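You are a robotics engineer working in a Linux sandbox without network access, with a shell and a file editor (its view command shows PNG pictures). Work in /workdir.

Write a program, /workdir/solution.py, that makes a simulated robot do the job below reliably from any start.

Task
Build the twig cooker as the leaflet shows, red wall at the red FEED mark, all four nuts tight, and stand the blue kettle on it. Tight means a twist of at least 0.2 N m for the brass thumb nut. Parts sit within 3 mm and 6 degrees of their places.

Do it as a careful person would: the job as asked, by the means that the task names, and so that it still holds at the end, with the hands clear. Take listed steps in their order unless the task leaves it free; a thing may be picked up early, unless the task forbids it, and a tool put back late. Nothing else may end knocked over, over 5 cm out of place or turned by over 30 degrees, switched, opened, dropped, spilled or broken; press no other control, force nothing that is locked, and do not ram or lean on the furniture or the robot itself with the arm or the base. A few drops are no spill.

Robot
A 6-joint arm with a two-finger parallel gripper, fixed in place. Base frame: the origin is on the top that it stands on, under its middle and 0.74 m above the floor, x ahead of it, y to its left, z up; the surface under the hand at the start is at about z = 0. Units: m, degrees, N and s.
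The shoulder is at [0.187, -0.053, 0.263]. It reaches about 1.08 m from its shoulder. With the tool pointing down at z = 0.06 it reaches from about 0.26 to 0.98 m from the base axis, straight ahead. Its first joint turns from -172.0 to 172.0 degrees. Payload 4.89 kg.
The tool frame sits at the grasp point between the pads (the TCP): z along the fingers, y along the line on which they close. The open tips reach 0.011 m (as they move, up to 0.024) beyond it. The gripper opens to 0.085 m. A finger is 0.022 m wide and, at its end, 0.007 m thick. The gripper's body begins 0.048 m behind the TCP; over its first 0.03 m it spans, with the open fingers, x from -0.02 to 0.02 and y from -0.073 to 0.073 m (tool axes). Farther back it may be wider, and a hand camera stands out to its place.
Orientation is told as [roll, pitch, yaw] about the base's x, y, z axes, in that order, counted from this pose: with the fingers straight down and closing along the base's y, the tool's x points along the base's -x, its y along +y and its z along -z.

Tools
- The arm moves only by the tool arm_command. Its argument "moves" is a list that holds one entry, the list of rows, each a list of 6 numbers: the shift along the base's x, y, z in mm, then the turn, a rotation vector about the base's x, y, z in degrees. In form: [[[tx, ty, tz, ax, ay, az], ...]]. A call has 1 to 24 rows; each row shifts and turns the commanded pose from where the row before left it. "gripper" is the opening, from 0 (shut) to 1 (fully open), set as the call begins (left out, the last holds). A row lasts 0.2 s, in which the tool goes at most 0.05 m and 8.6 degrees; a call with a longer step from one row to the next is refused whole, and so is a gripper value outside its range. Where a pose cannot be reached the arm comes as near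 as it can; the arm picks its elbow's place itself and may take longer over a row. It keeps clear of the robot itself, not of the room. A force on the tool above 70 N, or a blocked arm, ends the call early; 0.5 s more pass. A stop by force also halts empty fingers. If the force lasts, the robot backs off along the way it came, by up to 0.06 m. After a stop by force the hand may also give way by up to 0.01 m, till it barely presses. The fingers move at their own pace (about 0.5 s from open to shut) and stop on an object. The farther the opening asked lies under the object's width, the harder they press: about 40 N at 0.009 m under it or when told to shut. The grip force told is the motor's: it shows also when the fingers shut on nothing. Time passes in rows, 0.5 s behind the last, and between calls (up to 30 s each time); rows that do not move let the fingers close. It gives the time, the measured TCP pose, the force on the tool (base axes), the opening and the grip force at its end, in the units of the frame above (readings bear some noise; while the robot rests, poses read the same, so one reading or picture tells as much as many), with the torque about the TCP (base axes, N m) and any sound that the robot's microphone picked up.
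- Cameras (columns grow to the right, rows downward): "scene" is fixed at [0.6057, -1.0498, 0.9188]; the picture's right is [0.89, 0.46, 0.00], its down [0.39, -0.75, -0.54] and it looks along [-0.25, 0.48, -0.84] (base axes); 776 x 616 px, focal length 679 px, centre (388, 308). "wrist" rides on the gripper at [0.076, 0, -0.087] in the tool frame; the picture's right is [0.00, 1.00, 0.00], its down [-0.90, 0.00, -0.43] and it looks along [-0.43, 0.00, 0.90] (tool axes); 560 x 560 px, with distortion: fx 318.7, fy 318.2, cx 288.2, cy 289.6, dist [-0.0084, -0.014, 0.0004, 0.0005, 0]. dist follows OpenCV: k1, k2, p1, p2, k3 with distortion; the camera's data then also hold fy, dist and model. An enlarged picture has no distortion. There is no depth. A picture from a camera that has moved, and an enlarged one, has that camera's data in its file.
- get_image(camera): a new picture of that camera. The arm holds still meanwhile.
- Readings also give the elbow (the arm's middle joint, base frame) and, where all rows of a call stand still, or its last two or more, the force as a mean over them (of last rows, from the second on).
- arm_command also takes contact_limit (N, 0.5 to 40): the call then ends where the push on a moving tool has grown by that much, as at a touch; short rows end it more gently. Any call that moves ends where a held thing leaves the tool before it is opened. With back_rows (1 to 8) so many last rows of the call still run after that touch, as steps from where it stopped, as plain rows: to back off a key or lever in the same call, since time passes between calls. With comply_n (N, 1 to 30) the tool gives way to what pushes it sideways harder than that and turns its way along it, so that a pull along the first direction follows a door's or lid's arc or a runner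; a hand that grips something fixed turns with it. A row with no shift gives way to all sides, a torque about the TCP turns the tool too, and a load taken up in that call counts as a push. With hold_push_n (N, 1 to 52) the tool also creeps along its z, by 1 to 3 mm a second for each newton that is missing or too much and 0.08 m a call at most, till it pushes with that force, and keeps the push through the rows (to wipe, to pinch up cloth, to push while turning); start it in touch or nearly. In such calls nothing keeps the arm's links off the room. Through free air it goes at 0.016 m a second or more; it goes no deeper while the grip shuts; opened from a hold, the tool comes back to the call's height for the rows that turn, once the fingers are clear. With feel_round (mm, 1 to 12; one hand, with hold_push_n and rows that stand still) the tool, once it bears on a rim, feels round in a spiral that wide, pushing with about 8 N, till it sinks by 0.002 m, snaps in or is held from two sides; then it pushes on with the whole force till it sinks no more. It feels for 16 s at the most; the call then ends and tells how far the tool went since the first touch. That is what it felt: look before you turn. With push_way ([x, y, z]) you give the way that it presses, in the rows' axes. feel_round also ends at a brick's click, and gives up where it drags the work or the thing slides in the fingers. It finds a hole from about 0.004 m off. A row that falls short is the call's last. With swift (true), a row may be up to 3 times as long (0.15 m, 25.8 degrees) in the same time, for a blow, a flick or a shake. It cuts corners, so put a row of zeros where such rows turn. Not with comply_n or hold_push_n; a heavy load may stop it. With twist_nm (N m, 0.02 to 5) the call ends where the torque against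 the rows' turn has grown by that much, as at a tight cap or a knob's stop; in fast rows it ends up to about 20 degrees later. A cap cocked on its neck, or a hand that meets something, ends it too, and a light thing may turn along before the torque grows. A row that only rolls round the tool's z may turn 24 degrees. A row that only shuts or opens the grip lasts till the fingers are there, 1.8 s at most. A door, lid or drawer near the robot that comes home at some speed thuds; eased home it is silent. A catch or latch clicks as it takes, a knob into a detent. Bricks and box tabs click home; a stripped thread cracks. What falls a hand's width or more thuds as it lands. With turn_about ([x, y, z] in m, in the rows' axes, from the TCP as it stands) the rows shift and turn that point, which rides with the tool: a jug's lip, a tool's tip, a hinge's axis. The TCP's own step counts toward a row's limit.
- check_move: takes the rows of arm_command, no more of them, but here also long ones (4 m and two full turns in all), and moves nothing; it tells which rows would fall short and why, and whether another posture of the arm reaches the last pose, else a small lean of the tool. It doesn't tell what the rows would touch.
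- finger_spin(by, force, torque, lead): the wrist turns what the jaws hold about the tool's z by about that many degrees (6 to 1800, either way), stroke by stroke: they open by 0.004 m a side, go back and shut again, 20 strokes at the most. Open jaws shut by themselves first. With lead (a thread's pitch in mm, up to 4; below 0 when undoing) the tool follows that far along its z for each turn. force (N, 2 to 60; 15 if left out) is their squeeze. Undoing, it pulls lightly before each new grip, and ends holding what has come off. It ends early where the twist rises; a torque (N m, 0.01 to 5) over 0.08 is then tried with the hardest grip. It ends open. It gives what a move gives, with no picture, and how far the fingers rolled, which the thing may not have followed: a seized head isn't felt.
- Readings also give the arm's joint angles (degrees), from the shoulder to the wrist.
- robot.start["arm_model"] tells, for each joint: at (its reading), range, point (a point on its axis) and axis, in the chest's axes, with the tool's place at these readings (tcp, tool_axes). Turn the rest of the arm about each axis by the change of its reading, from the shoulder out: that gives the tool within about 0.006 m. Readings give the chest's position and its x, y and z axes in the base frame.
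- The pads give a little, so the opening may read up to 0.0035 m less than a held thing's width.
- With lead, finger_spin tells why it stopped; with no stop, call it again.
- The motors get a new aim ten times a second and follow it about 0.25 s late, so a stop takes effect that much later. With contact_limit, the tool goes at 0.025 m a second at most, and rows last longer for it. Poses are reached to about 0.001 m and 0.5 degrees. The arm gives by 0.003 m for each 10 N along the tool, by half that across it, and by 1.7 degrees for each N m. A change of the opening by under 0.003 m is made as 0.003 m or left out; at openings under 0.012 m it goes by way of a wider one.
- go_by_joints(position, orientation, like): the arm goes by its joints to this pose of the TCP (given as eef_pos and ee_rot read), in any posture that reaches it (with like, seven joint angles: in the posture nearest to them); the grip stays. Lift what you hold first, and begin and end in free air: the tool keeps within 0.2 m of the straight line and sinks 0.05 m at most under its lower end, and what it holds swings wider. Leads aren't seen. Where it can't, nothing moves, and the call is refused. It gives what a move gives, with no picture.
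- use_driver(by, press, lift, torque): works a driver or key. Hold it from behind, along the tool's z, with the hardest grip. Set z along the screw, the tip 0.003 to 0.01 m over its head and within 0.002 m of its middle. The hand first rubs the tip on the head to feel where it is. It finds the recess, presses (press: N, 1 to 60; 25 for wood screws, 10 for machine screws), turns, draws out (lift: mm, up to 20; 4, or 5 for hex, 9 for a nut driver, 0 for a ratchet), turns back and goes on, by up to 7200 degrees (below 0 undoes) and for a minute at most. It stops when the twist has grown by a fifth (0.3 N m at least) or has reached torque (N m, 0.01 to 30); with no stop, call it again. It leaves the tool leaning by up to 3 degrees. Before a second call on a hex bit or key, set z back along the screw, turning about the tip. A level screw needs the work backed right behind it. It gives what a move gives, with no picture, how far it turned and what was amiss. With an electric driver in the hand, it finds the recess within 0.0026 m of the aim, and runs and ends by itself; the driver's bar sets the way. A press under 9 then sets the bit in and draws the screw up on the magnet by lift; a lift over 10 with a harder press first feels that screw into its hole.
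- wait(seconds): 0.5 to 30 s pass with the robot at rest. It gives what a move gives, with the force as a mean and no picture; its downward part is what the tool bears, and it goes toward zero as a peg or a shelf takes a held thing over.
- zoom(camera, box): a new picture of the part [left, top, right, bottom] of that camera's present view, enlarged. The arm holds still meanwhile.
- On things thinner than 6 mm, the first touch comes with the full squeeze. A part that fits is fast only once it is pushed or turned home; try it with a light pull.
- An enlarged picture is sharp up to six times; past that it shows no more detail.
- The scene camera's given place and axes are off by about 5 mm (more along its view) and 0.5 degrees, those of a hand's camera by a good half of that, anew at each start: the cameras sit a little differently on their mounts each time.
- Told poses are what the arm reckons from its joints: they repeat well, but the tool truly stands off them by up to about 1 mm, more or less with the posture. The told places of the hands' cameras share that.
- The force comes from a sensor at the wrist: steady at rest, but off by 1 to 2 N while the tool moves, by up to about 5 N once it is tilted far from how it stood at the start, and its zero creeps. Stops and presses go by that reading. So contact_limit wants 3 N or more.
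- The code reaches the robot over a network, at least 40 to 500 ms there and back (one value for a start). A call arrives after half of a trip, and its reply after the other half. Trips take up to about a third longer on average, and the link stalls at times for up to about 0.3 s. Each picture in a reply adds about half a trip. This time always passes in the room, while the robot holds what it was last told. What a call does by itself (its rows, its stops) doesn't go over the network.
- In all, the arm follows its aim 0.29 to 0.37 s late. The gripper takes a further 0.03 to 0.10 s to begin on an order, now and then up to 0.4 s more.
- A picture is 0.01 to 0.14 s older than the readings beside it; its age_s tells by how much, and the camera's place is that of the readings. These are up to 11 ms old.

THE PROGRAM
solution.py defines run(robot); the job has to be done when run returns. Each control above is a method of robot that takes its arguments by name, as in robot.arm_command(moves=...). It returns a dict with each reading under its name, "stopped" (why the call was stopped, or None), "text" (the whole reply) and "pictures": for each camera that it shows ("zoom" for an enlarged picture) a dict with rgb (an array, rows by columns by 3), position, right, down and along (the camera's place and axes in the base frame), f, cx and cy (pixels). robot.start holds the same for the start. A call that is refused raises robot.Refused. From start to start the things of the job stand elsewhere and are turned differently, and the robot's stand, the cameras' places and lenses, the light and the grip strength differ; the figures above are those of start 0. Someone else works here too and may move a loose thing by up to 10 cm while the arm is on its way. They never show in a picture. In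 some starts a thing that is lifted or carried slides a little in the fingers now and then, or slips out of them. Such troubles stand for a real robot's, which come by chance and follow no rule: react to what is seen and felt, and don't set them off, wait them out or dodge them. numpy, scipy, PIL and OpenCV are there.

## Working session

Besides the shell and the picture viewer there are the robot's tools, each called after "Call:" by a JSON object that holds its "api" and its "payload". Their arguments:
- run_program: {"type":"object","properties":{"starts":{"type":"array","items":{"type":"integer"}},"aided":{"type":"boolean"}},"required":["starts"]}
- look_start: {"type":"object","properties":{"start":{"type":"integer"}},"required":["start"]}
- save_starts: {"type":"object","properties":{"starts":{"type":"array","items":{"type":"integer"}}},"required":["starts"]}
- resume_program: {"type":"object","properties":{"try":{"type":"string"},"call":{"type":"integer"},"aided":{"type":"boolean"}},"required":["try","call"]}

Start 0 reads:
time_s: 0.0
eef_pos: [-0.0358, -0.5777, 0.3429]
ee_rot: [0.0, 0.0, 0.0]
wrist_force: [0.0, 0.0, 0.0]
torque: [0.0, 0.0, 0.0]
grip_width: 0.0852
gripper_force: 0.1
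joint angles: [-112.7, 12.1, 0.0, 91.7, 103.8, 90.0, -112.7]
elbow: [0.0321, -0.0849, 0.6789]
chest position: [-0.0001, 0.0, 0.2631]
chest axes: [[1.0, 0.0, 0.0], [0.0, 1.0, 0.0], [0.0, 0.0, 1.0]]
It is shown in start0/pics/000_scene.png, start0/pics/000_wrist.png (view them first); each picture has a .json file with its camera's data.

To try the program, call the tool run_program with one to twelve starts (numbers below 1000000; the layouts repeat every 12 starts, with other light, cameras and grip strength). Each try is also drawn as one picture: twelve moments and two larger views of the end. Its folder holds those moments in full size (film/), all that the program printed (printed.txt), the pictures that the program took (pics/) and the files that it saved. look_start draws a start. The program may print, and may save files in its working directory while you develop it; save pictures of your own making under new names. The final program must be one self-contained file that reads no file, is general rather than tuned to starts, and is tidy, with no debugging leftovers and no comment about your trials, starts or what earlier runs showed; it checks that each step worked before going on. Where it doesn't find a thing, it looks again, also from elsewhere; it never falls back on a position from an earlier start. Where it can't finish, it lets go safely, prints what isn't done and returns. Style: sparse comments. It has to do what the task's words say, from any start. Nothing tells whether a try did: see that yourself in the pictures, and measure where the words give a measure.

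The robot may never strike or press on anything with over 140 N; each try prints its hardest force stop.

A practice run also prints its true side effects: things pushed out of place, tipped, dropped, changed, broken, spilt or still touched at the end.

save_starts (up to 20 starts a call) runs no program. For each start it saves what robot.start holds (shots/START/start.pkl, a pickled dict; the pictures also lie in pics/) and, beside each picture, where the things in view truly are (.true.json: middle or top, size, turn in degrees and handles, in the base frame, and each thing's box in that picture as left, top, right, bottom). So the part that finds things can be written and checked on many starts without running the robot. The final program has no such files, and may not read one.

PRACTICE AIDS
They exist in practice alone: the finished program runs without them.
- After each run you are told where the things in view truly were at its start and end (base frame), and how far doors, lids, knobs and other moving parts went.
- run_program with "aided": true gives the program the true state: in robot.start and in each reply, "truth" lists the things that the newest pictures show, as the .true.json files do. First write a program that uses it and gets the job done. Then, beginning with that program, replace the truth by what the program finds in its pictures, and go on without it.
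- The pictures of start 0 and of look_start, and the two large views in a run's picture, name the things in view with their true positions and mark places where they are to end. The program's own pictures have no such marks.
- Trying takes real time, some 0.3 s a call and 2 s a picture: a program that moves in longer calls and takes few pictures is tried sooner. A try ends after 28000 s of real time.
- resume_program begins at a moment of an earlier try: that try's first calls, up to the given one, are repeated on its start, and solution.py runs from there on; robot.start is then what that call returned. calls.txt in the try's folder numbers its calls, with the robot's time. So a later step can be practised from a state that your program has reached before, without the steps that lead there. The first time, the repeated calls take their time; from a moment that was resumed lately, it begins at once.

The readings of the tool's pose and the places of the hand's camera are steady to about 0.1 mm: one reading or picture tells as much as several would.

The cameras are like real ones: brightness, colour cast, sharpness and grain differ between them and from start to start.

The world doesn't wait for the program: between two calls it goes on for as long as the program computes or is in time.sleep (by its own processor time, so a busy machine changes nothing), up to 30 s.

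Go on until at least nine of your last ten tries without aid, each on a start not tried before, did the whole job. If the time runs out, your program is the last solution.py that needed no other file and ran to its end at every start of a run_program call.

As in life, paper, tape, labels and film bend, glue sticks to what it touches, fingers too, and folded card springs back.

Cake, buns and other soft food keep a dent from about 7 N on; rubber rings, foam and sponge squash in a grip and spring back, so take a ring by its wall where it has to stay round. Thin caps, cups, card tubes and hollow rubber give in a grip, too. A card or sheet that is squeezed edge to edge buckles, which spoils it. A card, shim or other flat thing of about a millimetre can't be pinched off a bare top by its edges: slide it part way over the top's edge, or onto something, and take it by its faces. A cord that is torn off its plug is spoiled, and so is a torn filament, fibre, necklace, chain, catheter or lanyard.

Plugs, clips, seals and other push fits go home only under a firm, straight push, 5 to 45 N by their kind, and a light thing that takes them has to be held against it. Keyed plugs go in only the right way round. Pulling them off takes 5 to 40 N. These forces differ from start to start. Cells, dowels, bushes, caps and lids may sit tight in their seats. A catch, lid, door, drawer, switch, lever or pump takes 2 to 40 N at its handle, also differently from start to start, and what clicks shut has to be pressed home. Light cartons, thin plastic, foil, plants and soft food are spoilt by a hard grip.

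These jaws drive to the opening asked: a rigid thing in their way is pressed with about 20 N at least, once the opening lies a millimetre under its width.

```bash
cd /workdir; ls -laR . | head -50; cat start0/pics/*.json; nproc; free -g
```

```text
.:
total 16
drwxr-xr-x  4 agent agent 4096 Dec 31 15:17 .
drwxr-xr-x 22 root  root  4096 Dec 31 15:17 ..
drwxr-xr-x  2 agent agent 4096 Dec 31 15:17 pics
drwxr-xr-x  3 agent agent 4096 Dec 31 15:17 start0

./pics:
total 8
drwxr-xr-x 2 agent agent 4096 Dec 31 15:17 .
drwxr-xr-x 4 agent agent 4096 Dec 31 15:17 ..

./start0:
total 12
drwxr-xr-x 3 agent agent 4096 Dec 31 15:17 .
drwxr-xr-x 4 agent agent 4096 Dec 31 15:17 ..
drwxr-xr-x 2 agent agent 4096 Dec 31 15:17 pics

./start0/pics:
total 1148
drwxr-xr-x 2 agent agent   4096 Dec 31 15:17 .
drwxr-xr-x 3 agent agent   4096 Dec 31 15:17 ..
-rw-r--r-- 1 agent agent    198 Jan  1  1970 000_scene.json
-rw-r--r-- 1 agent agent 683420 Jan  1  1970 000_scene.png
-rw-r--r-- 1 agent agent    274 Jan  1  1970 000_wrist.json
-rw-r--r-- 1 agent agent 474909 Jan  1  1970 000_wrist.png
{"position": [0.6057, -1.0498, 0.9188], "right": [0.8878, 0.4602, 0.0], "down": [0.3872, -0.7469, -0.5405], "along": [-0.2487, 0.4799, -0.8413], "f": 679.4, "cx": 388.0, "cy": 308.0, "age_s": 0.024}{"position": [-0.1116, -0.5782, 0.4297], "right": [0.0008, 1.0, -0.002], "down": [0.9021, 0.0002, 0.4315], "along": [0.4315, -0.0021, -0.9021], "f": 318.7, "cx": 288.2, "cy": 289.6, "fy": 318.2, "dist": [-0.0084, -0.014, 0.0004, 0.0005, 0], "model": "radial", "age_s": 0.03}2
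               total        used        free      shared  buff/cache   available
Mem:               3           0           3           0           0           3
Swap:              0           0           0
```

View /workdir/start0/pics/000_scene.png

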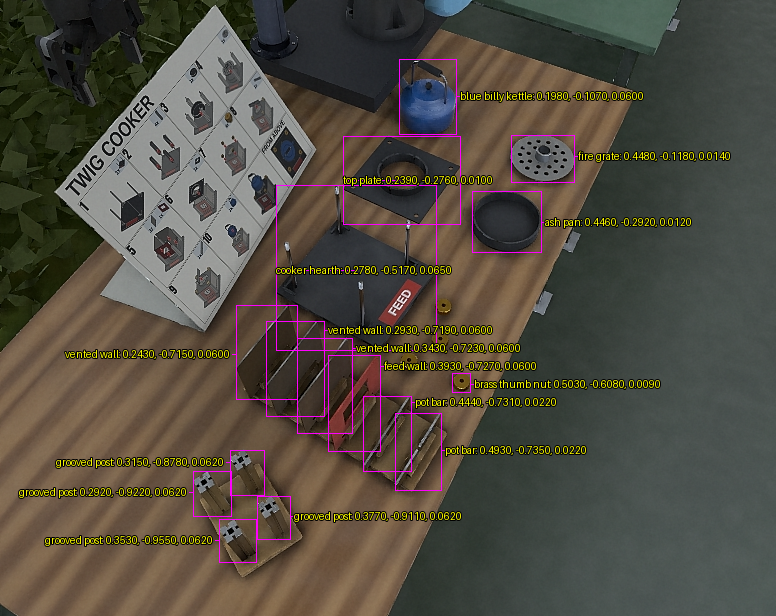

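View /workdir/start0/pics/000_wrist.png

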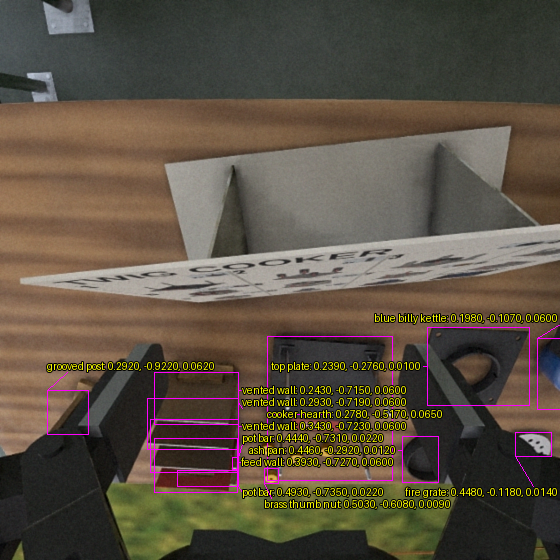

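Call:
{"api": "save_starts", "payload": {"starts": [0,1,2,3,4,5,6,7,8,9,10,11]}}

```text
shots/0: start.pkl, pics/000_scene.true.json, pics/000_wrist.true.json
shots/1: start.pkl, pics/000_scene.true.json, pics/000_wrist.true.json
shots/2: start.pkl, pics/000_scene.true.json, pics/000_wrist.true.json
shots/3: start.pkl, pics/000_scene.true.json, pics/000_wrist.true.json
shots/4: start.pkl, pics/000_scene.true.json, pics/000_wrist.true.json
shots/5: start.pkl, pics/000_scene.true.json, pics/000_wrist.true.json
shots/6: start.pkl, pics/000_scene.true.json, pics/000_wrist.true.json
shots/7: start.pkl, pics/000_scene.true.json, pics/000_wrist.true.json
shots/8: start.pkl, pics/000_scene.true.json, pics/000_wrist.true.json
shots/9: start.pkl, pics/000_scene.true.json, pics/000_wrist.true.json
shots/10: start.pkl, pics/000_scene.true.json, pics/000_wrist.true.json
shots/11: start.pkl, pics/000_scene.true.json, pics/000_wrist.true.json
```

```bash
cd /workdir; cat > solution.py <<'E'
import numpy as np, pickle
def run(robot):
    s=robot.start
    for k,v in s.items():
        if k!='pictures': print(k,v)
    for box in ([50,0,330,340],[60,100,200,240],[140,20,280,160],[120,180,260,320],[190,90,330,230],[270,170,450,350],[230,290,450,500],[180,440,320,580],[330,50,590,260],[390,280,490,400]):
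        r=robot.zoom(camera='scene',box=box)
        print({k:(v if k!='rgb' else v.shape) for k,v in r['pictures']['zoom'].items()})
    print(r)
E
```

```text
(no output)
```

Call:
{"api": "run_program", "payload": {"starts": [0], "aided": true}}

```text
start 0: the program ran to its end; ended at 2 s after 10 calls; force stops 0; side effects: none; picture: runs/002_start0/film.png
truly, at the start (base frame, m): cooker hearth middle [0.278, -0.517, 0.065], turned 85.0 degrees; grooved post middle [0.353, -0.955, 0.062], turned 62.0 degrees; grooved post middle [0.377, -0.911, 0.062], turned 62.0 degrees; grooved post middle [0.292, -0.922, 0.062], turned 62.0 degrees; grooved post middle [0.315, -0.878, 0.062], turned 62.0 degrees; feed wall middle [0.393, -0.727, 0.06], turned 86.0 degrees; vented wall middle [0.343, -0.723, 0.06], turned 86.0 degrees; vented wall middle [0.293, -0.719, 0.06], turned 86.0 degrees; vented wall middle [0.243, -0.715, 0.06], turned 86.0 degrees; ash pan middle [0.446, -0.292, 0.012], turned 84.0 degrees; fire grate middle [0.448, -0.118, 0.014], turned 95.0 degrees; top plate middle [0.239, -0.276, 0.01], turned 87.0 degrees; pot bar middle [0.493, -0.735, 0.022], turned 86.0 degrees; pot bar middle [0.444, -0.731, 0.022], turned 86.0 degrees; blue billy kettle middle [0.198, -0.107, 0.06], turned 167.0 degrees; brass thumb nut middle [0.503, -0.608, 0.009], turned 83.0 degrees
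truly, at the end (base frame, m): cooker hearth middle [0.278, -0.517, 0.065], turned 85.0 degrees; grooved post middle [0.353, -0.955, 0.062], turned 62.0 degrees; grooved post middle [0.377, -0.911, 0.062], turned 62.0 degrees; grooved post middle [0.292, -0.922, 0.062], turned 62.0 degrees; grooved post middle [0.315, -0.878, 0.062], turned 62.0 degrees; feed wall middle [0.393, -0.727, 0.06], turned 86.0 degrees; vented wall middle [0.343, -0.723, 0.06], turned 86.0 degrees; vented wall middle [0.293, -0.719, 0.06], turned 86.0 degrees; vented wall middle [0.243, -0.715, 0.06], turned 86.0 degrees; ash pan middle [0.446, -0.292, 0.012], turned 84.0 degrees; fire grate middle [0.448, -0.118, 0.014], turned 95.0 degrees; top plate middle [0.239, -0.276, 0.01], turned 87.0 degrees; pot bar middle [0.493, -0.735, 0.022], turned 86.0 degrees; pot bar middle [0.444, -0.731, 0.022], turned 86.0 degrees; blue billy kettle middle [0.198, -0.107, 0.06], turned 167.0 degrees; brass thumb nut middle [0.503, -0.608, 0.009], turned 83.0 degrees
, 0.099], 'yaw': 86.0, 'tilt': 1, 'foot_top_z': [0.01, 0.109]}, {'name': 'vented wall', 'centre': [0.243, -0.715, 0.06], 'size': [0.116, 0.002, 0.099], 'yaw': 86.0, 'tilt': 1, 'foot_top_z': [0.01, 0.109]}, {'name': 'ash pan', 'centre': [0.446, -0.292, 0.012], 'size': [0.116, 0.116, 0.024], 'yaw': 84.0, 'tilt': 0, 'foot_top_z': [0.0, 0.024]}, {'name': 'fire grate', 'centre': [0.448, -0.118, 0.014], 'size': [0.116, 0.116, 0.027], 'yaw': 95.0, 'tilt': 0, 'foot_top_z': [0.0, 0.027]}, {'name': 'top plate', 'centre': [0.239, -0.276, 0.01], 'size': [0.156, 0.156, 0.019], 'yaw': 87.0, 'tilt': 0, 'foot_top_z': [0.0, 0.019]}, {'name': 'pot bar', 'centre': [0.493, -0.735, 0.022], 'size': [0.12, 0.003, 0.024], 'yaw': 86.0, 'tilt': 0, 'foot_top_z': [0.01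, 0.034]}, {'name': 'pot bar', 'centre': [0.444, -0.731, 0.022], 'size': [0.12, 0.003, 0.024], 'yaw': 86.0, 'tilt': 180, 'foot_top_z': [0.01, 0.034]}, {'name': 'blue billy kettle', 'centre': [0.198, -0.107, 0.06], 'size': [0.127, 0.106, 0.119], 'yaw': 167.0, 'tilt': 0, 'foot_top_z': [0.0, 0.119]}, {'name': 'brass thumb nut', 'centre': [0.503, -0.608, 0.009], 'size': [0.025, 0.025, 0.018], 'yaw': 83.0, 'tilt': 0, 'foot_top_z': [0.0, 0.018]}], 'pictures': {'zoom': {'position': array([ 0.6057, -1.0498,  0.9188]), 'right': array([0.8878, 0.4602, 0.    ]), 'down': array([ 0.3872, -0.7469, -0.5405]), 'along': array([-0.2487,  0.4799, -0.8413]), 'f': 3487.7, 'cx': 121.1, 'cy': 143.7, 'age_s': 0.046, 'rgb': array([[[ 36,  40,  42],
        [ 40,  44,  46],
        [ 38,  40,  43],
        ...,
        [113,  89,  65],
        [112,  90,  65],
        [112,  89,  65]],

       [[ 39,  42,  46],
        [ 39,  41,  45],
        [ 39,  40,  44],
        ...,
        [109,  88,  63],
        [113,  89,  65],
        [112,  88,  65]],

       [[ 39,  42,  45],
        [ 39,  43,  46],
        [ 41,  43,  46],
        ...,
        [110,  88,  64],
        [112,  89,  64],
        [113,  89,  65]],

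       ...,

       [[ 88,  43,  37],
        [ 89,  44,  38],
        [ 88,  43,  38],
        ...,
        [ 38,  46,  39],
        [ 38,  45,  40],
        [ 39,  44,  40]],

       [[ 87,  41,  38],
        [ 87,  42,  38],
        [ 87,  42,  38],
        ...,
        [ 39,  46,  40],
        [ 41,  47,  42],
        [ 41,  45,  41]],

       [[ 92,  44,  41],
        [ 92,  44,  40],
        [ 92,  44,  40],
        ...,
        [ 38,  45,  40],
        [ 41,  46,  41],
        [ 41,  45,  40]]], shape=(616, 776, 3), dtype=uint8)}}}
```

```bash
cd /workdir; ls -R runs | head -60; head -c 7000 runs/002_start0/printed.txt; cat runs/002_start0/calls.txt; cat shots/0/pics/000_scene.true.json
```

```text
runs:
002_start0

runs/002_start0:
calls.txt
film
film.png
pics
printed.txt
solution.py

runs/002_start0/film:
00_0s.png
01_0s.png
02_0s.png
03_0s.png
04_0s.png
05_0s.png
06_2s.png
07_2s.png
08_2s.png
09_2s.png
10_2s.png
11_2s.png

runs/002_start0/pics:
000_scene.json
000_scene.png
000_wrist.json
000_wrist.png
001_zoom.json
001_zoom.png
002_zoom.json
002_zoom.png
003_zoom.json
003_zoom.png
004_zoom.json
004_zoom.png
005_zoom.json
005_zoom.png
006_zoom.json
006_zoom.png
007_zoom.json
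007_zoom.png
008_zoom.json
008_zoom.png
009_zoom.json
009_zoom.png
010_zoom.json
010_zoom.png
stopped None
text time_s: 0.0
eef_pos: [-0.0358, -0.5777, 0.3429]
ee_rot: [0.0, 0.0, 0.0]
wrist_force: [0.0, 0.0, 0.0]
torque: [0.0, 0.0, 0.0]
grip_width: 0.0852
gripper_force: 0.1
joint angles: [-112.7, 12.1, 0.0, 91.7, 103.8, 90.0, -112.7]
elbow: [0.0321, -0.0849, 0.6789]
chest position: [-0.0001, 0.0, 0.2631]
chest axes: [[1.0, 0.0, 0.0], [0.0, 1.0, 0.0], [0.0, 0.0, 1.0]]
time_s 0.0
eef_pos [-0.0358, -0.5777, 0.3429]
ee_rot [0.0, 0.0, 0.0]
wrist_force [0.0, 0.0, 0.0]
torque [0.0, 0.0, 0.0]
grip_width 0.0852
gripper_force 0.1
joint angles [-112.7, 12.1, 0.0, 91.7, 103.8, 90.0, -112.7]
elbow [0.0321, -0.0849, 0.6789]
chest position [-0.0001, 0.0, 0.2631]
chest axes [[1.0, 0.0, 0.0], [0.0, 1.0, 0.0], [0.0, 0.0, 1.0]]
truth [{'name': 'cooker hearth', 'centre': [0.278, -0.517, 0.065], 'size': [0.176, 0.198, 0.129], 'yaw': 85.0, 'tilt': 0, 'foot_top_z': [0.0, 0.129]}, {'name': 'grooved post', 'centre': [0.353, -0.955, 0.062], 'size': [0.02, 0.02, 0.1], 'yaw': 62.0, 'tilt': 0, 'foot_top_z': [0.012, 0.112]}, {'name': 'grooved post', 'centre': [0.377, -0.911, 0.062], 'size': [0.02, 0.02, 0.1], 'yaw': 62.0, 'tilt': 0, 'foot_top_z': [0.012, 0.112]}, {'name': 'grooved post', 'centre': [0.292, -0.922, 0.062], 'size': [0.02, 0.02, 0.1], 'yaw': 62.0, 'tilt': 0, 'foot_top_z': [0.012, 0.112]}, {'name': 'grooved post', 'centre': [0.315, -0.878, 0.062], 'size': [0.02, 0.02, 0.1], 'yaw': 62.0, 'tilt': 0, 'foot_top_z': [0.012, 0.112]}, {'name': 'feed wall', 'centre': [0.393, -0.727, 0.06], 'size': [0.116, 0.002, 0.099], 'yaw': 86.0, 'tilt': 1, 'foot_top_z': [0.01, 0.109]}, {'name': 'vented wall', 'centre': [0.343, -0.723, 0.06], 'size': [0.116, 0.002, 0.099], 'yaw': 86.0, 'tilt': 1, 'foot_top_z':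 [0.01, 0.109]}, {'name': 'vented wall', 'centre': [0.293, -0.719, 0.06], 'size': [0.116, 0.002, 0.099], 'yaw': 86.0, 'tilt': 1, 'foot_top_z': [0.01, 0.109]}, {'name': 'vented wall', 'centre': [0.243, -0.715, 0.06], 'size': [0.116, 0.002, 0.099], 'yaw': 86.0, 'tilt': 1, 'foot_top_z': [0.01, 0.109]}, {'name': 'ash pan', 'centre': [0.446, -0.292, 0.012], 'size': [0.116, 0.116, 0.024], 'yaw': 84.0, 'tilt': 0, 'foot_top_z': [0.0, 0.024]}, {'name': 'fire grate', 'centre': [0.448, -0.118, 0.014], 'size': [0.116, 0.116, 0.027], 'yaw': 95.0, 'tilt': 0, 'foot_top_z': [0.0, 0.027]}, {'name': 'top plate', 'centre': [0.239, -0.276, 0.01], 'size': [0.156, 0.156, 0.019], 'yaw': 87.0, 'tilt': 0, 'foot_top_z': [0.0, 0.019]}, {'name': 'pot bar', 'centre': [0.493, -0.735, 0.022], 'size': [0.12, 0.003, 0.024], 'yaw': 86.0, 'tilt': 0, 'foot_top_z': [0.01, 0.034]}, {'name': 'pot bar', 'centre': [0.444, -0.731, 0.022], 'size': [0.12, 0.003, 0.024], 'yaw': 86.0, 'tilt': 180, 'foot_top_z': [0.01, 0.034]}, {'name': 'blue billy kettle', 'centre': [0.198, -0.107, 0.06], 'size': [0.127, 0.106, 0.119], 'yaw': 167.0, 'tilt': 0, 'foot_top_z': [0.0, 0.119]}, {'name': 'brass thumb nut', 'centre': [0.503, -0.608, 0.009], 'size': [0.025, 0.025, 0.018], 'yaw': 83.0, 'tilt': 0, 'foot_top_z': [0.0, 0.018]}]
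arm_model {'at': [-112.65, 12.14, 0.0, 91.66, 103.83, 89.99, -112.69], 'range': [[-170.0, 170.0], [-95.0, 112.0], [0.0, 0.0], [2.0, 164.0], [-66.0, 273.0], [-170.0, 170.0], [-175.0, 175.0]], 'point': [[0.06, 0.0, 0.0], [0.1874, -0.0531, 0.0], [0.1874, -0.0531, 0.0], [0.032, -0.0852, 0.4155], [-0.1146, -0.4365, 0.322], [0.0026, -0.4854, 0.322], [-0.0359, -0.5778, 0.2221]], 'axis': [[0.0, 0.0, 1.0], [0.9229, -0.3851, 0.0], [0.0, 0.0, 0.0], [0.9229, -0.3851, 0.0], [-0.9229, 0.3851, 0.0], [0.3852, 0.9229, -0.0005], [0.0, -0.0005, -1.0]], 'slides': [False, False, False, False, False, False, False], 'tcp': [-0.0359, -0.5778, 0.08], 'tool_axes': [[-1.0, -0.0007, 0.0], [-0.0007, 1.0, -0.0005], [0.0, -0.0005, -1.0]]}
{'position': array([ 0.6057, -1.0498,  0.9188]), 'right': array([0.8878, 0.4602, 0.    ]), 'down': array([ 0.3872, -0.7469, -0.5405]), 'along': array([-0.2487,  0.4799, -0.8413]), 'f': 1231.0, 'cx': 703.0, 'cy': 558.0, 'age_s': 0.028, 'rgb': (616, 776, 3)}
{'position': array([ 0.6057, -1.0498,  0.9188]), 'right': array([0.8878, 0.4602, 0.    ]), 'down': array([ 0.3872, -0.7469, -0.5405]), 'along': array([-0.2487,  0.4799, -0.8413]), 'f': 2989.5, 'cx': 1523.2, 'cy': 915.2, 'age_s': 0.032, 'rgb': (616, 776, 3)}
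{'position': array([ 0.6057, -1.0498,  0.9188]), 'right': array([0.8878, 0.4602, 0.    ]), 'down': array([ 0.3872, -0.7469, -0.5405]), 'along': array([-0.2487,  0.4799, -0.8413]), 'f': 2989.5, 'cx': 1171.2, 'cy': 1267.2, 'age_s': 0.049, 'rgb': (616, 776, 3)}
{'position': array([ 0.6057, -1.0498,  0.9188]), 'right': array([0.8878, 0.4602, 0.    ]), 'down': array([ 0.3872, -0.7469, -0.5405]), 'along': array([-0.2487,  0.4799, -0.8413]), 'f': 2989.5, 'cx': 1259.2, 'cy': 563.2, 'age_s': 0.033, 'rgb': (616, 776, 3)}
{'position': array([ 0.6057, -1.0498,  0.9188]), 'right': array([0.8878, 0.4602, 0.    ]), 'down': array([ 0.3872, -0.7469, -0.5405]), 'along': array([-0.2487,  0.4799, -0.8413]), 'f': 2989.5, 'cx': 951.2, 'cy': 959.2, 'age_s': 0.05, 'rgb': (616, 776, 3)}
{'position': array([ 0.6057, -1.0498,  0.9188]), 'right': array([0.8878, 0.4602, 0.    ]), 'down': array([ 0.3872, -0.7469, -0.5405]), 'along': array([-0.2487,  0.4799, -0.8413]), 'f': 2325.2, 'cx': 483.8, 'cy': 472.3, 'age_s': 0.034, 'rgb': (616, 776, 3)}
{'position': array([ 0.6057, -1.0498,  0.9188]), 'right': array([0.8878, 0.4602, 0.    ]), 'down': array([ 0.3872, -0.7469, -0.5405]), 'along': array([-0.2487,  0.4799, -0.8413]), 'f': 1993.0, 'cx': 528.8, 'cy': 52.8, 'age_s': 0.051, 'rgb': (616, 776, 3)}
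{'position': array([ 0.6057, -1.0498,  0.9188]), 'right': array([0.8878, 0.4602, 0.    ]), 'down': array([ 0.3872, -0.7469, -0.5405]), 'along': array([-0.2487,  0.4799, -0.8413]), 'f': 2989.5, 'cx': 995.2, 'cy': -580.8, 'age_s': 0.045, 'rgb': (616, 776, 3)}
{'position': array([ 0.6057, -1.0498,  0.9188]), 'right': array([0.8878, 0.4602, 0.    ]), 'down': array([ 0.3872, -0.7469, -0.5405]), 'along': array([-0.2487,  0.4799, -0.8413]), 'f': 1993.0, 'cx': 176.8, 'cy': 756.8, 'age_s': 0.029, 'rgb': (616, 776, 3)}
{'position': array([ 0.6057, -1.0498,  0.9188]), 'right': array([0.8878, 0.4602, 0.    ]), 'down': array([ 0.3872, -0.7469, -0.5405]), 'along': array([-0.2487,  0.4799, -0.8413]), 'f': 3487.7, 'cx': 121.1, 'cy': 143.7, 'age_s': 0.046, 'rgb': (616, 776, 3)}
{'stopped': None, 'text': '5.13 times; it has an f, cx and cy of its own', '5.13 times; it has an f, cx and cy of its own': '', 'truth': [{'name': 'cooker hearth', 'centre': [0.278, -0.517, 0.065], 'size': [0.176, 0.198, 0.129], 'yaw': 85.0, 'tilt': 0, 'foot_top_z': [0.0, 0.129]}, {'name': 'grooved post', 'centre': [0.353, -0.955, 0.062], 'size': [0.02, 0.02, 0.1], 'yaw': 62.0, 'tilt': 0, 'foot_top_z': [0.012, 0.112]}, {'name': 'grooved post', 'centre': [0.377, -0.911, 0.062], 'size': [0.02, 0.02, 0.1], 'yaw': 62.0, 'tilt': 0, 'foot_top_z': [0.012, 0.112]}, {'name': 'grooved post', 'centre': [0.292, -0.922, 0.062], 'size': [0.02, 0.02, 0.1], 'yaw': 62.0, 'tilt': 0, 'foot_top_z': [0.012, 0.112]}, {'name1 0.1 s zoom
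2 0.2 s zoom
3 0.4 s zoom
4 0.5 s zoom
5 0.7 s zoom
6 0.8 s zoom
7 1.0 s zoom
8 1.1 s zoom
9 1.3 s zoom
10 1.4 s zoom
{"time_s": 0.0, "things": [{"name": "cooker hearth", "centre": [0.278, -0.517, 0.065], "size": [0.176, 0.198, 0.129], "yaw": 85.0, "tilt": 0, "foot_top_z": [0.0, 0.129], "box": [276, 185, 436, 350]}, {"name": "grooved post", "centre": [0.353, -0.955, 0.062], "size": [0.02, 0.02, 0.1], "yaw": 62.0, "tilt": 0, "foot_top_z": [0.012, 0.112], "box": [219, 519, 256, 562]}, {"name": "grooved post", "centre": [0.377, -0.911, 0.062], "size": [0.02, 0.02, 0.1], "yaw": 62.0, "tilt": 0, "foot_top_z": [0.012, 0.112], "box": [257, 496, 290, 539]}, {"name": "grooved post", "centre": [0.292, -0.922, 0.062], "size": [0.02, 0.02, 0.1], "yaw": 62.0, "tilt": 0, "foot_top_z": [0.012, 0.112], "box": [193, 471, 231, 516]}, {"name": "grooved post", "centre": [0.315, -0.878, 0.062], "size": [0.02, 0.02, 0.1], "yaw": 62.0, "tilt": 0, "foot_top_z": [0.012, 0.112], "box": [230, 450, 264, 495]}, {"name": "feed wall", "centre": [0.393, -0.727, 0.06], "size": [0.116, 0.002, 0.099], "yaw": 86.0, "tilt": 1, "foot_top_z": [0.01, 0.109], "box": [328, 355, 380, 451]}, {"name": "vented wall", "centre": [0.343, -0.723, 0.06], "size": [0.116, 0.002, 0.099], "yaw": 86.0, "tilt": 1, "foot_top_z": [0.01, 0.109], "box": [297, 338, 352, 433]}, {"name": "vented wall", "centre": [0.293, -0.719, 0.06], "size": [0.116, 0.002, 0.099], "yaw": 86.0, "tilt": 1, "foot_top_z": [0.01, 0.109], "box": [266, 321, 324, 416]}, {"name": "vented wall", "centre": [0.243, -0.715, 0.06], "size": [0.116, 0.002, 0.099], "yaw": 86.0, "tilt": 1, "foot_top_z": [0.01, 0.109], "box": [236, 305, 297, 399]}, {"name": "ash pan", "centre": [0.446, -0.292, 0.012], "size": [0.116, 0.116, 0.024], "yaw": 84.0, "tilt": 0, "foot_top_z":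 [0.0, 0.024], "box": [472, 191, 541, 252]}, {"name": "fire grate", "centre": [0.448, -0.118, 0.014], "size": [0.116, 0.116, 0.027], "yaw": 95.0, "tilt": 0, "foot_top_z": [0.0, 0.027], "box": [511, 135, 574, 182]}, {"name": "top plate", "centre": [0.239, -0.276, 0.01], "size": [0.156, 0.156, 0.019], "yaw": 87.0, "tilt": 0, "foot_top_z": [0.0, 0.019], "box": [343, 136, 460, 224]}, {"name": "pot bar", "centre": [0.493, -0.735, 0.022], "size": [0.12, 0.003, 0.024], "yaw": 86.0, "tilt": 0, "foot_top_z": [0.01, 0.034], "box": [395, 413, 441, 490]}, {"name": "pot bar", "centre": [0.444, -0.731, 0.022], "size": [0.12, 0.003, 0.024], "yaw": 86.0, "tilt": 180, "foot_top_z": [0.01, 0.034], "box": [363, 396, 411, 471]}, {"name": "blue billy kettle", "centre": [0.198, -0.107, 0.06], "size": [0.127, 0.106, 0.119], "yaw": 167.0, "tilt": 0, "foot_top_z": [0.0, 0.119], "box": [399, 59, 456, 134]}, {"name": "brass thumb nut", "centre": [0.503, -0.608, 0.009], "size": [0.025, 0.025, 0.018], "yaw": 83.0, "tilt": 0, "foot_top_z": [0.0, 0.018], "box": [452, 373, 470, 392]}]}
```

View /workdir/runs/002_start0/pics/001_zoom.png

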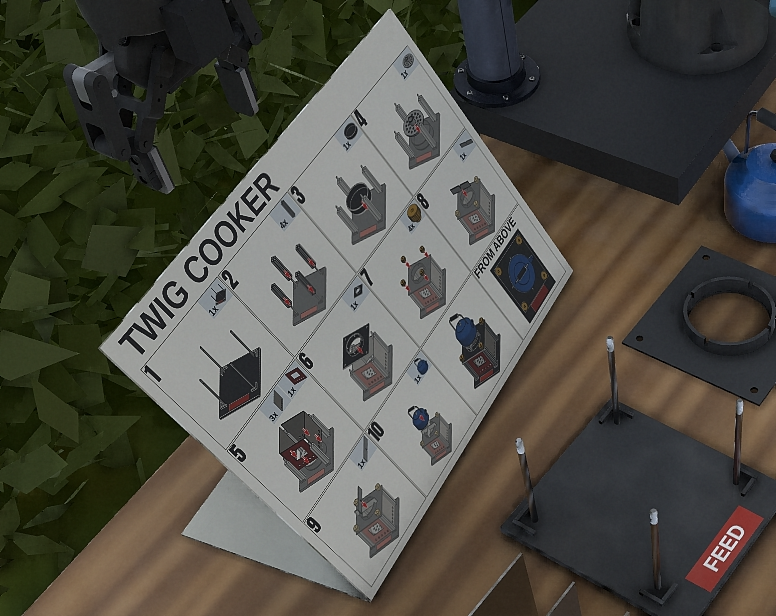

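View /workdir/runs/002_start0/pics/006_zoom.png

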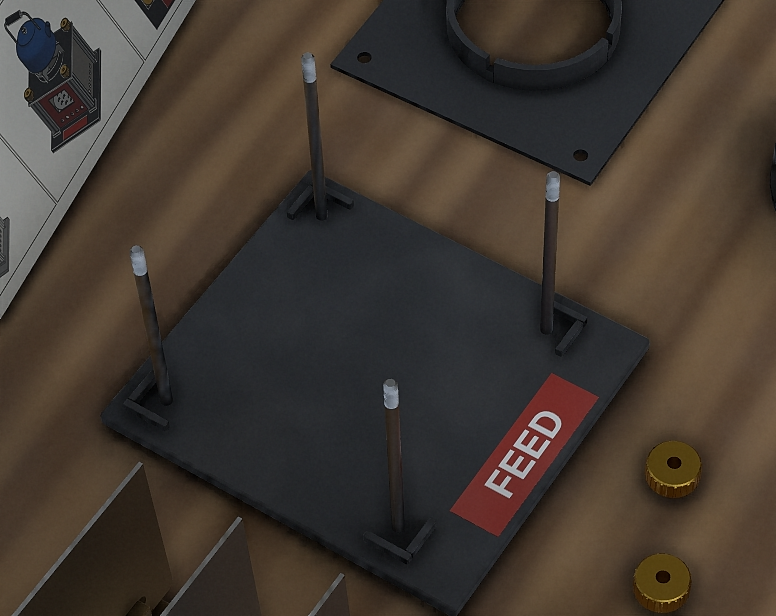

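View /workdir/runs/002_start0/pics/007_zoom.png

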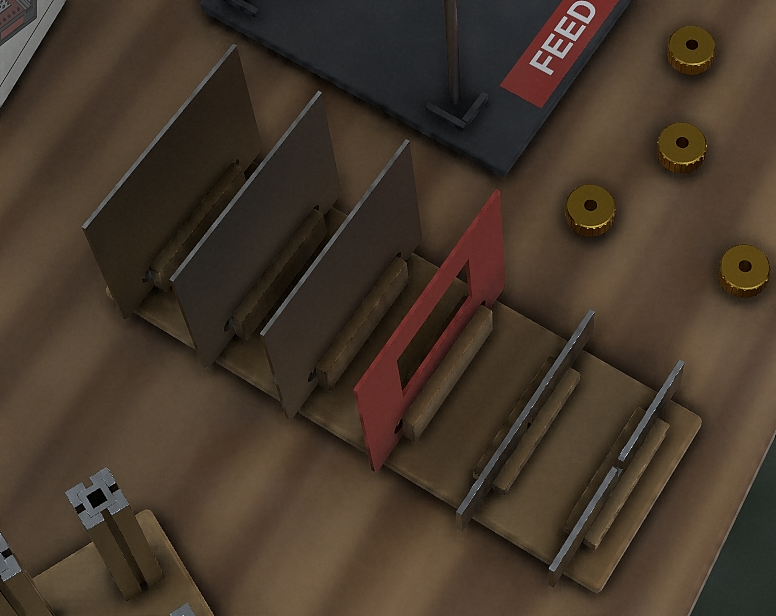

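View /workdir/runs/002_start0/pics/008_zoom.png

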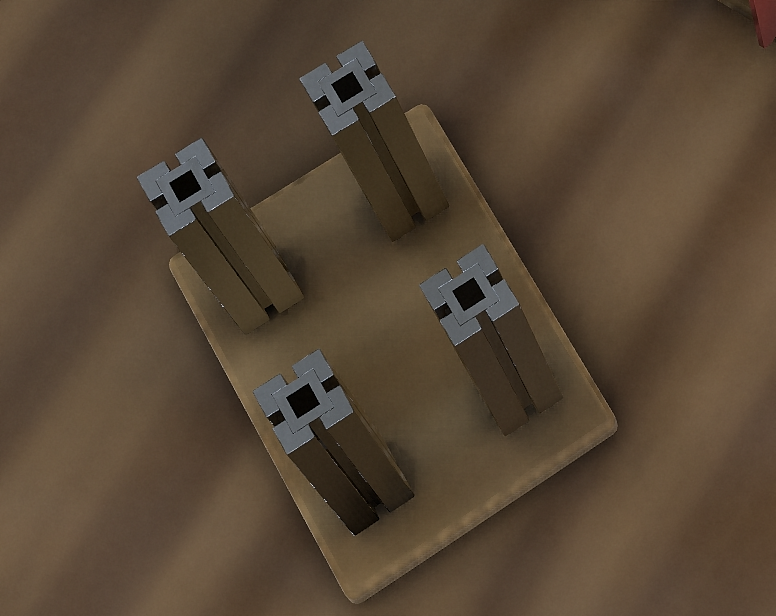

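View /workdir/runs/002_start0/pics/009_zoom.png

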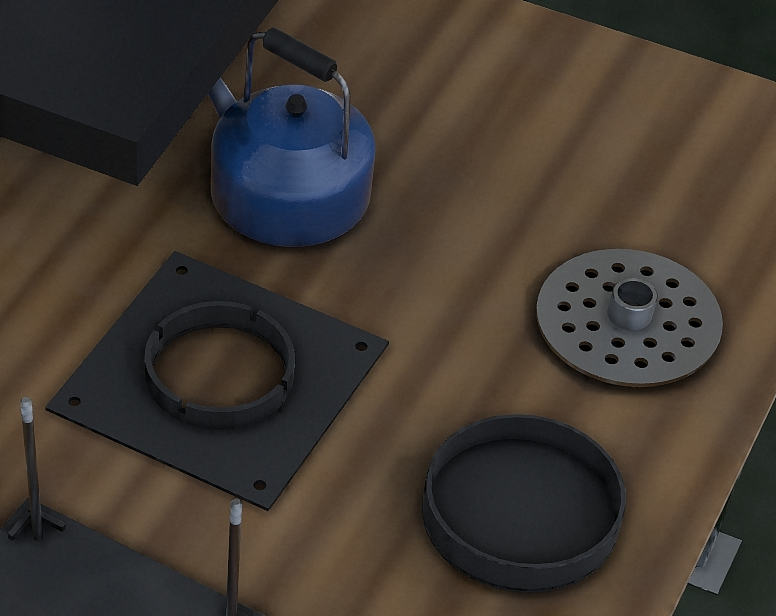

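```bash
cd /workdir; cat > mont.py <<'E'
import sys
from PIL import Image
def mont(files,out,cols=3,scale=1.0):
    ims=[Image.open(f).convert('RGB') for f in files]
    w=int(max(i.width for i in ims)*scale);h=int(max(i.height for i in ims)*scale)
    rows=(len(ims)+cols-1)//cols
    M=Image.new('RGB',(w*cols,h*rows))
    for k,i in enumerate(ims):
        M.paste(i.resize((int(i.width*scale),int(i.height*scale)),Image.LANCZOS),((k%cols)*w,(k//cols)*h))
    M.save(out)
if __name__=='__main__':
    mont(sys.argv[4:],sys.argv[1],int(sys.argv[2]),float(sys.argv[3]))
E
mkdir -p v; python mont.py v/a.png 3 0.8 shots/{0,1,2,3,4,5}/pics/000_scene.png;  python mont.py v/b.png 3 0.8 shots/{6,7,8,9,10,11}/pics/000_scene.png
python - <<'E'
import pickle,json
for s in range(12):
    d=pickle.load(open(f'shots/{s}/start.pkl','rb'))
    print(s,d['eef_pos'],d['ee_rot'],d['joint angles'],d['chest position'],d['pictures']['scene']['position'],d['pictures']['scene']['f'],d['pictures']['scene']['rgb'].shape,d['pictures']['wrist']['f'],d['pictures']['wrist']['position']-d['eef_pos'])
    t=json.load(open(f'shots/{s}/pics/000_scene.true.json'))['things']
    print('   ','; '.join(f"{x['name'].split()[-1]} {x['centre'][0]:.2f},{x['centre'][1]:.2f},{x['foot_top_z'][0]},{x['yaw']:.0f}" for x in t))
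print(d['pictures']['wrist'].keys())
E
```

```text
0 [-0.0358, -0.5777, 0.3429] [0.0, 0.0, 0.0] [-112.7, 12.1, 0.0, 91.7, 103.8, 90.0, -112.7] [-0.0001, 0.0, 0.2631] [ 0.6057 -1.0498  0.9188] 679.4 (616, 776, 3) 318.7 [-0.0758 -0.0005  0.0868]
    hearth 0.28,-0.52,0.0,85; post 0.35,-0.95,0.012,62; post 0.38,-0.91,0.012,62; post 0.29,-0.92,0.012,62; post 0.32,-0.88,0.012,62; wall 0.39,-0.73,0.01,86; wall 0.34,-0.72,0.01,86; wall 0.29,-0.72,0.01,86; wall 0.24,-0.71,0.01,86; pan 0.45,-0.29,0.0,84; grate 0.45,-0.12,0.0,95; plate 0.24,-0.28,0.0,87; bar 0.49,-0.73,0.01,86; bar 0.44,-0.73,0.01,86; kettle 0.20,-0.11,0.0,167; nut 0.50,-0.61,0.0,83
1 [0.3854, -0.2833, 0.2906] [0.1, -0.1, 0.0] [-59.2, -6.9, 0.0, 119.8, 112.9, 89.9, -59.2] [0.0, -0.0, 0.263] [ 0.8302 -1.0958  0.7545] 821.6 (616, 776, 3) 318.7 [-0.0767 -0.0009  0.0867]
    hearth 0.31,-0.53,0.0,75; post 0.36,-0.95,0.012,81; post 0.37,-0.90,0.012,81; post 0.29,-0.94,0.012,81; post 0.30,-0.89,0.012,81; wall 0.39,-0.76,0.01,92; wall 0.34,-0.76,0.01,92; wall 0.28,-0.76,0.01,92; wall 0.23,-0.77,0.01,92; pan 0.43,-0.31,0.0,73; grate 0.43,-0.13,0.0,85; plate 0.26,-0.28,0.0,92; bar 0.49,-0.76,0.01,92; bar 0.44,-0.76,0.01,92; kettle 0.25,-0.09,0.0,161; nut 0.50,-0.60,0.0,87
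2 [0.4243, -0.1554, 0.3482] [0.0, 0.0, 0.0] [-42.9, -15.1, 0.0, 117.3, 102.3, 90.0, -42.8] [0.0, -0.0001, 0.2629] [-0.0299 -0.5993  0.8923] 598.7 (616, 776, 3) 318.7 [-0.0766  0.001   0.0865]
    hearth 0.51,-0.31,0.0,8; post 0.08,-0.49,0.012,9; post 0.13,-0.48,0.012,9; post 0.07,-0.42,0.012,9; post 0.12,-0.41,0.012,9; wall 0.24,-0.40,0.01,3; wall 0.24,-0.35,0.01,3; wall 0.23,-0.30,0.01,3; wall 0.23,-0.25,0.01,3; pan 0.68,-0.44,0.0,2; grate 0.83,-0.45,0.0,12; plate 0.71,-0.24,0.0,-1; bar 0.25,-0.50,0.01,3; bar 0.24,-0.45,0.01,3; kettle 0.89,-0.28,0.0,72; nut 0.36,-0.42,0.0,6
3 [0.461, 0.2172, 0.3307] [0.0, 0.1, -0.1] [11.4, -5.3, 0.0, 112.1, 106.7, 90.0, 11.4] [-0.0001, -0.0, 0.2629] [ 0.3118 -0.3651  0.9246] 632.6 (616, 776, 3) 318.7 [-0.0758  0.0002  0.0866]
    hearth 0.55,0.10,0.0,46; post 0.33,-0.23,0.012,49; post 0.36,-0.19,0.012,49; post 0.28,-0.18,0.012,49; post 0.31,-0.14,0.012,49; wall 0.42,-0.07,0.01,37; wall 0.39,-0.03,0.01,37; wall 0.36,0.01,0.01,37; wall 0.33,0.05,0.01,37; pan 0.82,0.17,0.0,49; grate 0.87,0.34,0.0,20; plate 0.66,0.30,0.0,48; bar 0.48,-0.15,0.01,37; bar 0.45,-0.11,0.01,37; kettle 0.73,0.49,0.0,135; nut 0.61,-0.09,0.0,35
4 [0.2146, -0.4614, 0.2621] [0.0, 0.0, -0.1] [-87.5, 2.9, 0.0, 115.0, 117.9, 90.0, -87.4] [0.0, 0.0, 0.2631] [ 0.8153 -1.1452  0.6281] 776.4 (616, 776, 3) 318.7 [-0.0768  0.0007  0.0866]
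    hearth 0.32,-0.54,0.0,83; post 0.31,-0.90,0.012,100; post 0.30,-0.85,0.012,100; post 0.24,-0.91,0.012,100; post 0.24,-0.86,0.012,100; wall 0.32,-0.72,0.01,85; wall 0.27,-0.72,0.01,85; wall 0.22,-0.71,0.01,85; wall 0.17,-0.71,0.01,85; pan 0.41,-0.33,0.0,91; grate 0.46,-0.17,0.0,82; plate 0.23,-0.33,0.0,88; bar 0.42,-0.73,0.01,85; bar 0.37,-0.73,0.01,85; kettle 0.27,-0.12,0.0,-170; nut 0.48,-0.67,0.0,126
5 [0.4524, 0.2318, 0.2593] [0.0, 0.0, 0.0] [13.4, -1.2, 0.0, 119.7, 118.4, 90.0, 13.5] [-0.0002, -0.0001, 0.263] [1.428  0.1118 0.6826] 644.1 (616, 776, 3) 318.7 [-0.0757 -0.0007  0.0866]
    hearth 0.55,0.15,0.0,40; post 0.33,-0.21,0.012,34; post 0.37,-0.18,0.012,34; post 0.29,-0.15,0.012,34; post 0.33,-0.13,0.012,34; wall 0.44,-0.05,0.01,44; wall 0.40,-0.02,0.01,44; wall 0.37,0.02,0.01,44; wall 0.34,0.06,0.01,44; pan 0.79,0.16,0.0,49; grate 0.93,0.32,0.0,55; plate 0.70,0.31,0.0,39; bar 0.51,-0.12,0.01,44; bar 0.47,-0.09,0.01,44; kettle 0.76,0.51,0.0,128; nut 0.64,0.03,0.0,24
6 [-0.1885, -0.7528, 0.3095] [0.0, 0.0, 0.0] [-118.0, 43.0, 0.0, 50.3, 93.3, 90.0, -118.1] [-0.0001, 0.0001, 0.2631] [0.743  0.437  1.0155] 797.5 (616, 776, 3) 318.7 [-0.0759  0.0004  0.0866]
    hearth 0.32,-0.52,0.0,97; post 0.37,-0.94,0.012,72; post 0.39,-0.89,0.012,72; post 0.30,-0.92,0.012,72; post 0.32,-0.87,0.012,72; wall 0.40,-0.74,0.01,97; wall 0.35,-0.75,0.01,97; wall 0.30,-0.75,0.01,97; wall 0.25,-0.76,0.01,97; pan 0.46,-0.31,0.0,85; grate 0.42,-0.13,0.0,83; plate 0.24,-0.31,0.0,107; bar 0.50,-0.73,0.01,97; bar 0.45,-0.73,0.01,97; kettle 0.24,-0.14,0.0,179; nut 0.47,-0.60,0.0,88
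7 [0.0847, -0.5436, 0.2965] [0.0, 0.0, 0.0] [-101.7, 8.5, 0.0, 103.1, 111.7, 90.0, -101.6] [-0.0002, 0.0, 0.263] [ 0.8391 -0.9837  0.8168] 807.0 (616, 776, 3) 318.7 [-0.0758 -0.0006  0.0866]
    hearth 0.32,-0.53,0.0,97; post 0.43,-0.90,0.012,101; post 0.42,-0.85,0.012,101; post 0.36,-0.91,0.012,101; post 0.35,-0.86,0.012,101; wall 0.38,-0.72,0.01,98; wall 0.33,-0.73,0.01,98; wall 0.28,-0.73,0.01,98; wall 0.23,-0.74,0.01,98; pan 0.44,-0.30,0.0,84; grate 0.46,-0.15,0.0,78; plate 0.23,-0.32,0.0,79; bar 0.48,-0.71,0.01,98; bar 0.43,-0.71,0.01,98; kettle 0.30,-0.12,0.0,-179; nut 0.50,-0.61,0.0,85
8 [0.1549, -0.4244, 0.2692] [-0.1, 0.0, 0.0] [-95.3, -5.0, 0.0, 121.6, 116.7, 90.0, -95.3] [0.0001, -0.0002, 0.2631] [ 0.6177 -0.991   0.9391] 661.0 (616, 776, 3) 318.7 [-0.0758 -0.0003  0.0865]
    hearth 0.30,-0.52,0.0,77; post 0.38,-0.94,0.012,69; post 0.40,-0.89,0.012,69; post 0.31,-0.91,0.012,69; post 0.33,-0.87,0.012,69; wall 0.38,-0.74,0.01,99; wall 0.33,-0.75,0.01,99; wall 0.28,-0.76,0.01,99; wall 0.23,-0.77,0.01,99; pan 0.43,-0.32,0.0,75; grate 0.42,-0.12,0.0,103; plate 0.24,-0.30,0.0,75; bar 0.48,-0.73,0.01,99; bar 0.43,-0.74,0.01,99; kettle 0.21,-0.09,0.0,-166; nut 0.50,-0.63,0.0,87
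9 [-0.0362, -0.5591, 0.306] [0.1, -0.1, -0.1] [-113.4, 11.2, 0.0, 98.4, 109.5, 90.0, -113.4] [0.0, 0.0001, 0.2629] [0.8889 0.4048 0.9318] 792.5 (616, 776, 3) 318.7 [-7.71e-02  1.00e-04  8.67e-02]
    hearth 0.29,-0.53,0.0,104; post 0.28,-0.90,0.012,99; post 0.27,-0.85,0.012,99; post 0.21,-0.91,0.012,99; post 0.20,-0.86,0.012,99; wall 0.34,-0.73,0.01,83; wall 0.29,-0.73,0.01,83; wall 0.25,-0.72,0.01,83; wall 0.20,-0.71,0.01,83; pan 0.40,-0.32,0.0,90; grate 0.43,-0.12,0.0,79; plate 0.23,-0.30,0.0,73; bar 0.45,-0.75,0.01,83; bar 0.40,-0.74,0.01,83; kettle 0.23,-0.09,0.0,153; nut 0.47,-0.64,0.0,87
10 [0.3744, -0.2914, 0.3326] [0.0, 0.0, 0.0] [-61.1, -9.5, 0.0, 115.4, 105.9, 90.0, -61.0] [-0.0001, -0.0002, 0.2631] [ 0.7744 -1.1764  0.6776] 815.6 (616, 776, 3) 318.7 [-0.077   0.0003  0.0866]
    hearth 0.29,-0.54,0.0,85; post 0.32,-0.92,0.012,97; post 0.31,-0.87,0.012,97; post 0.25,-0.92,0.012,97; post 0.24,-0.88,0.012,97; wall 0.36,-0.73,0.01,103; wall 0.31,-0.74,0.01,103; wall 0.26,-0.75,0.01,103; wall 0.21,-0.77,0.01,103; pan 0.42,-0.31,0.0,102; grate 0.46,-0.13,0.0,76; plate 0.25,-0.29,0.0,95; bar 0.46,-0.71,0.01,103; bar 0.41,-0.72,0.01,103; kettle 0.20,-0.09,0.0,-158; nut 0.46,-0.61,0.0,82
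11 [0.2753, -0.4512, 0.2731] [0.0, 0.0, 0.0] [-80.0, 3.9, 0.0, 112.1, 116.1, 90.0, -80.0] [0.0, -0.0001, 0.2631] [0.7482 0.0068 0.8837] 575.4 (616, 776, 3) 318.7 [-0.0767  0.0008  0.0867]
    hearth 0.30,-0.51,0.0,115; post 0.37,-0.90,0.012,117; post 0.35,-0.86,0.012,117; post 0.31,-0.93,0.012,117; post 0.29,-0.89,0.012,117; wall 0.34,-0.74,0.01,94; wall 0.29,-0.74,0.01,94; wall 0.24,-0.74,0.01,94; wall 0.19,-0.75,0.01,94; pan 0.44,-0.32,0.0,90; grate 0.46,-0.17,0.0,81; plate 0.26,-0.28,0.0,96; bar 0.44,-0.73,0.01,94; bar 0.39,-0.73,0.01,94; kettle 0.21,-0.10,0.0,160; nut 0.49,-0.62,0.0,97
dict_keys(['position', 'right', 'down', 'along', 'f', 'cx', 'cy', 'fy', 'dist', 'model', 'age_s', 'rgb'])
```

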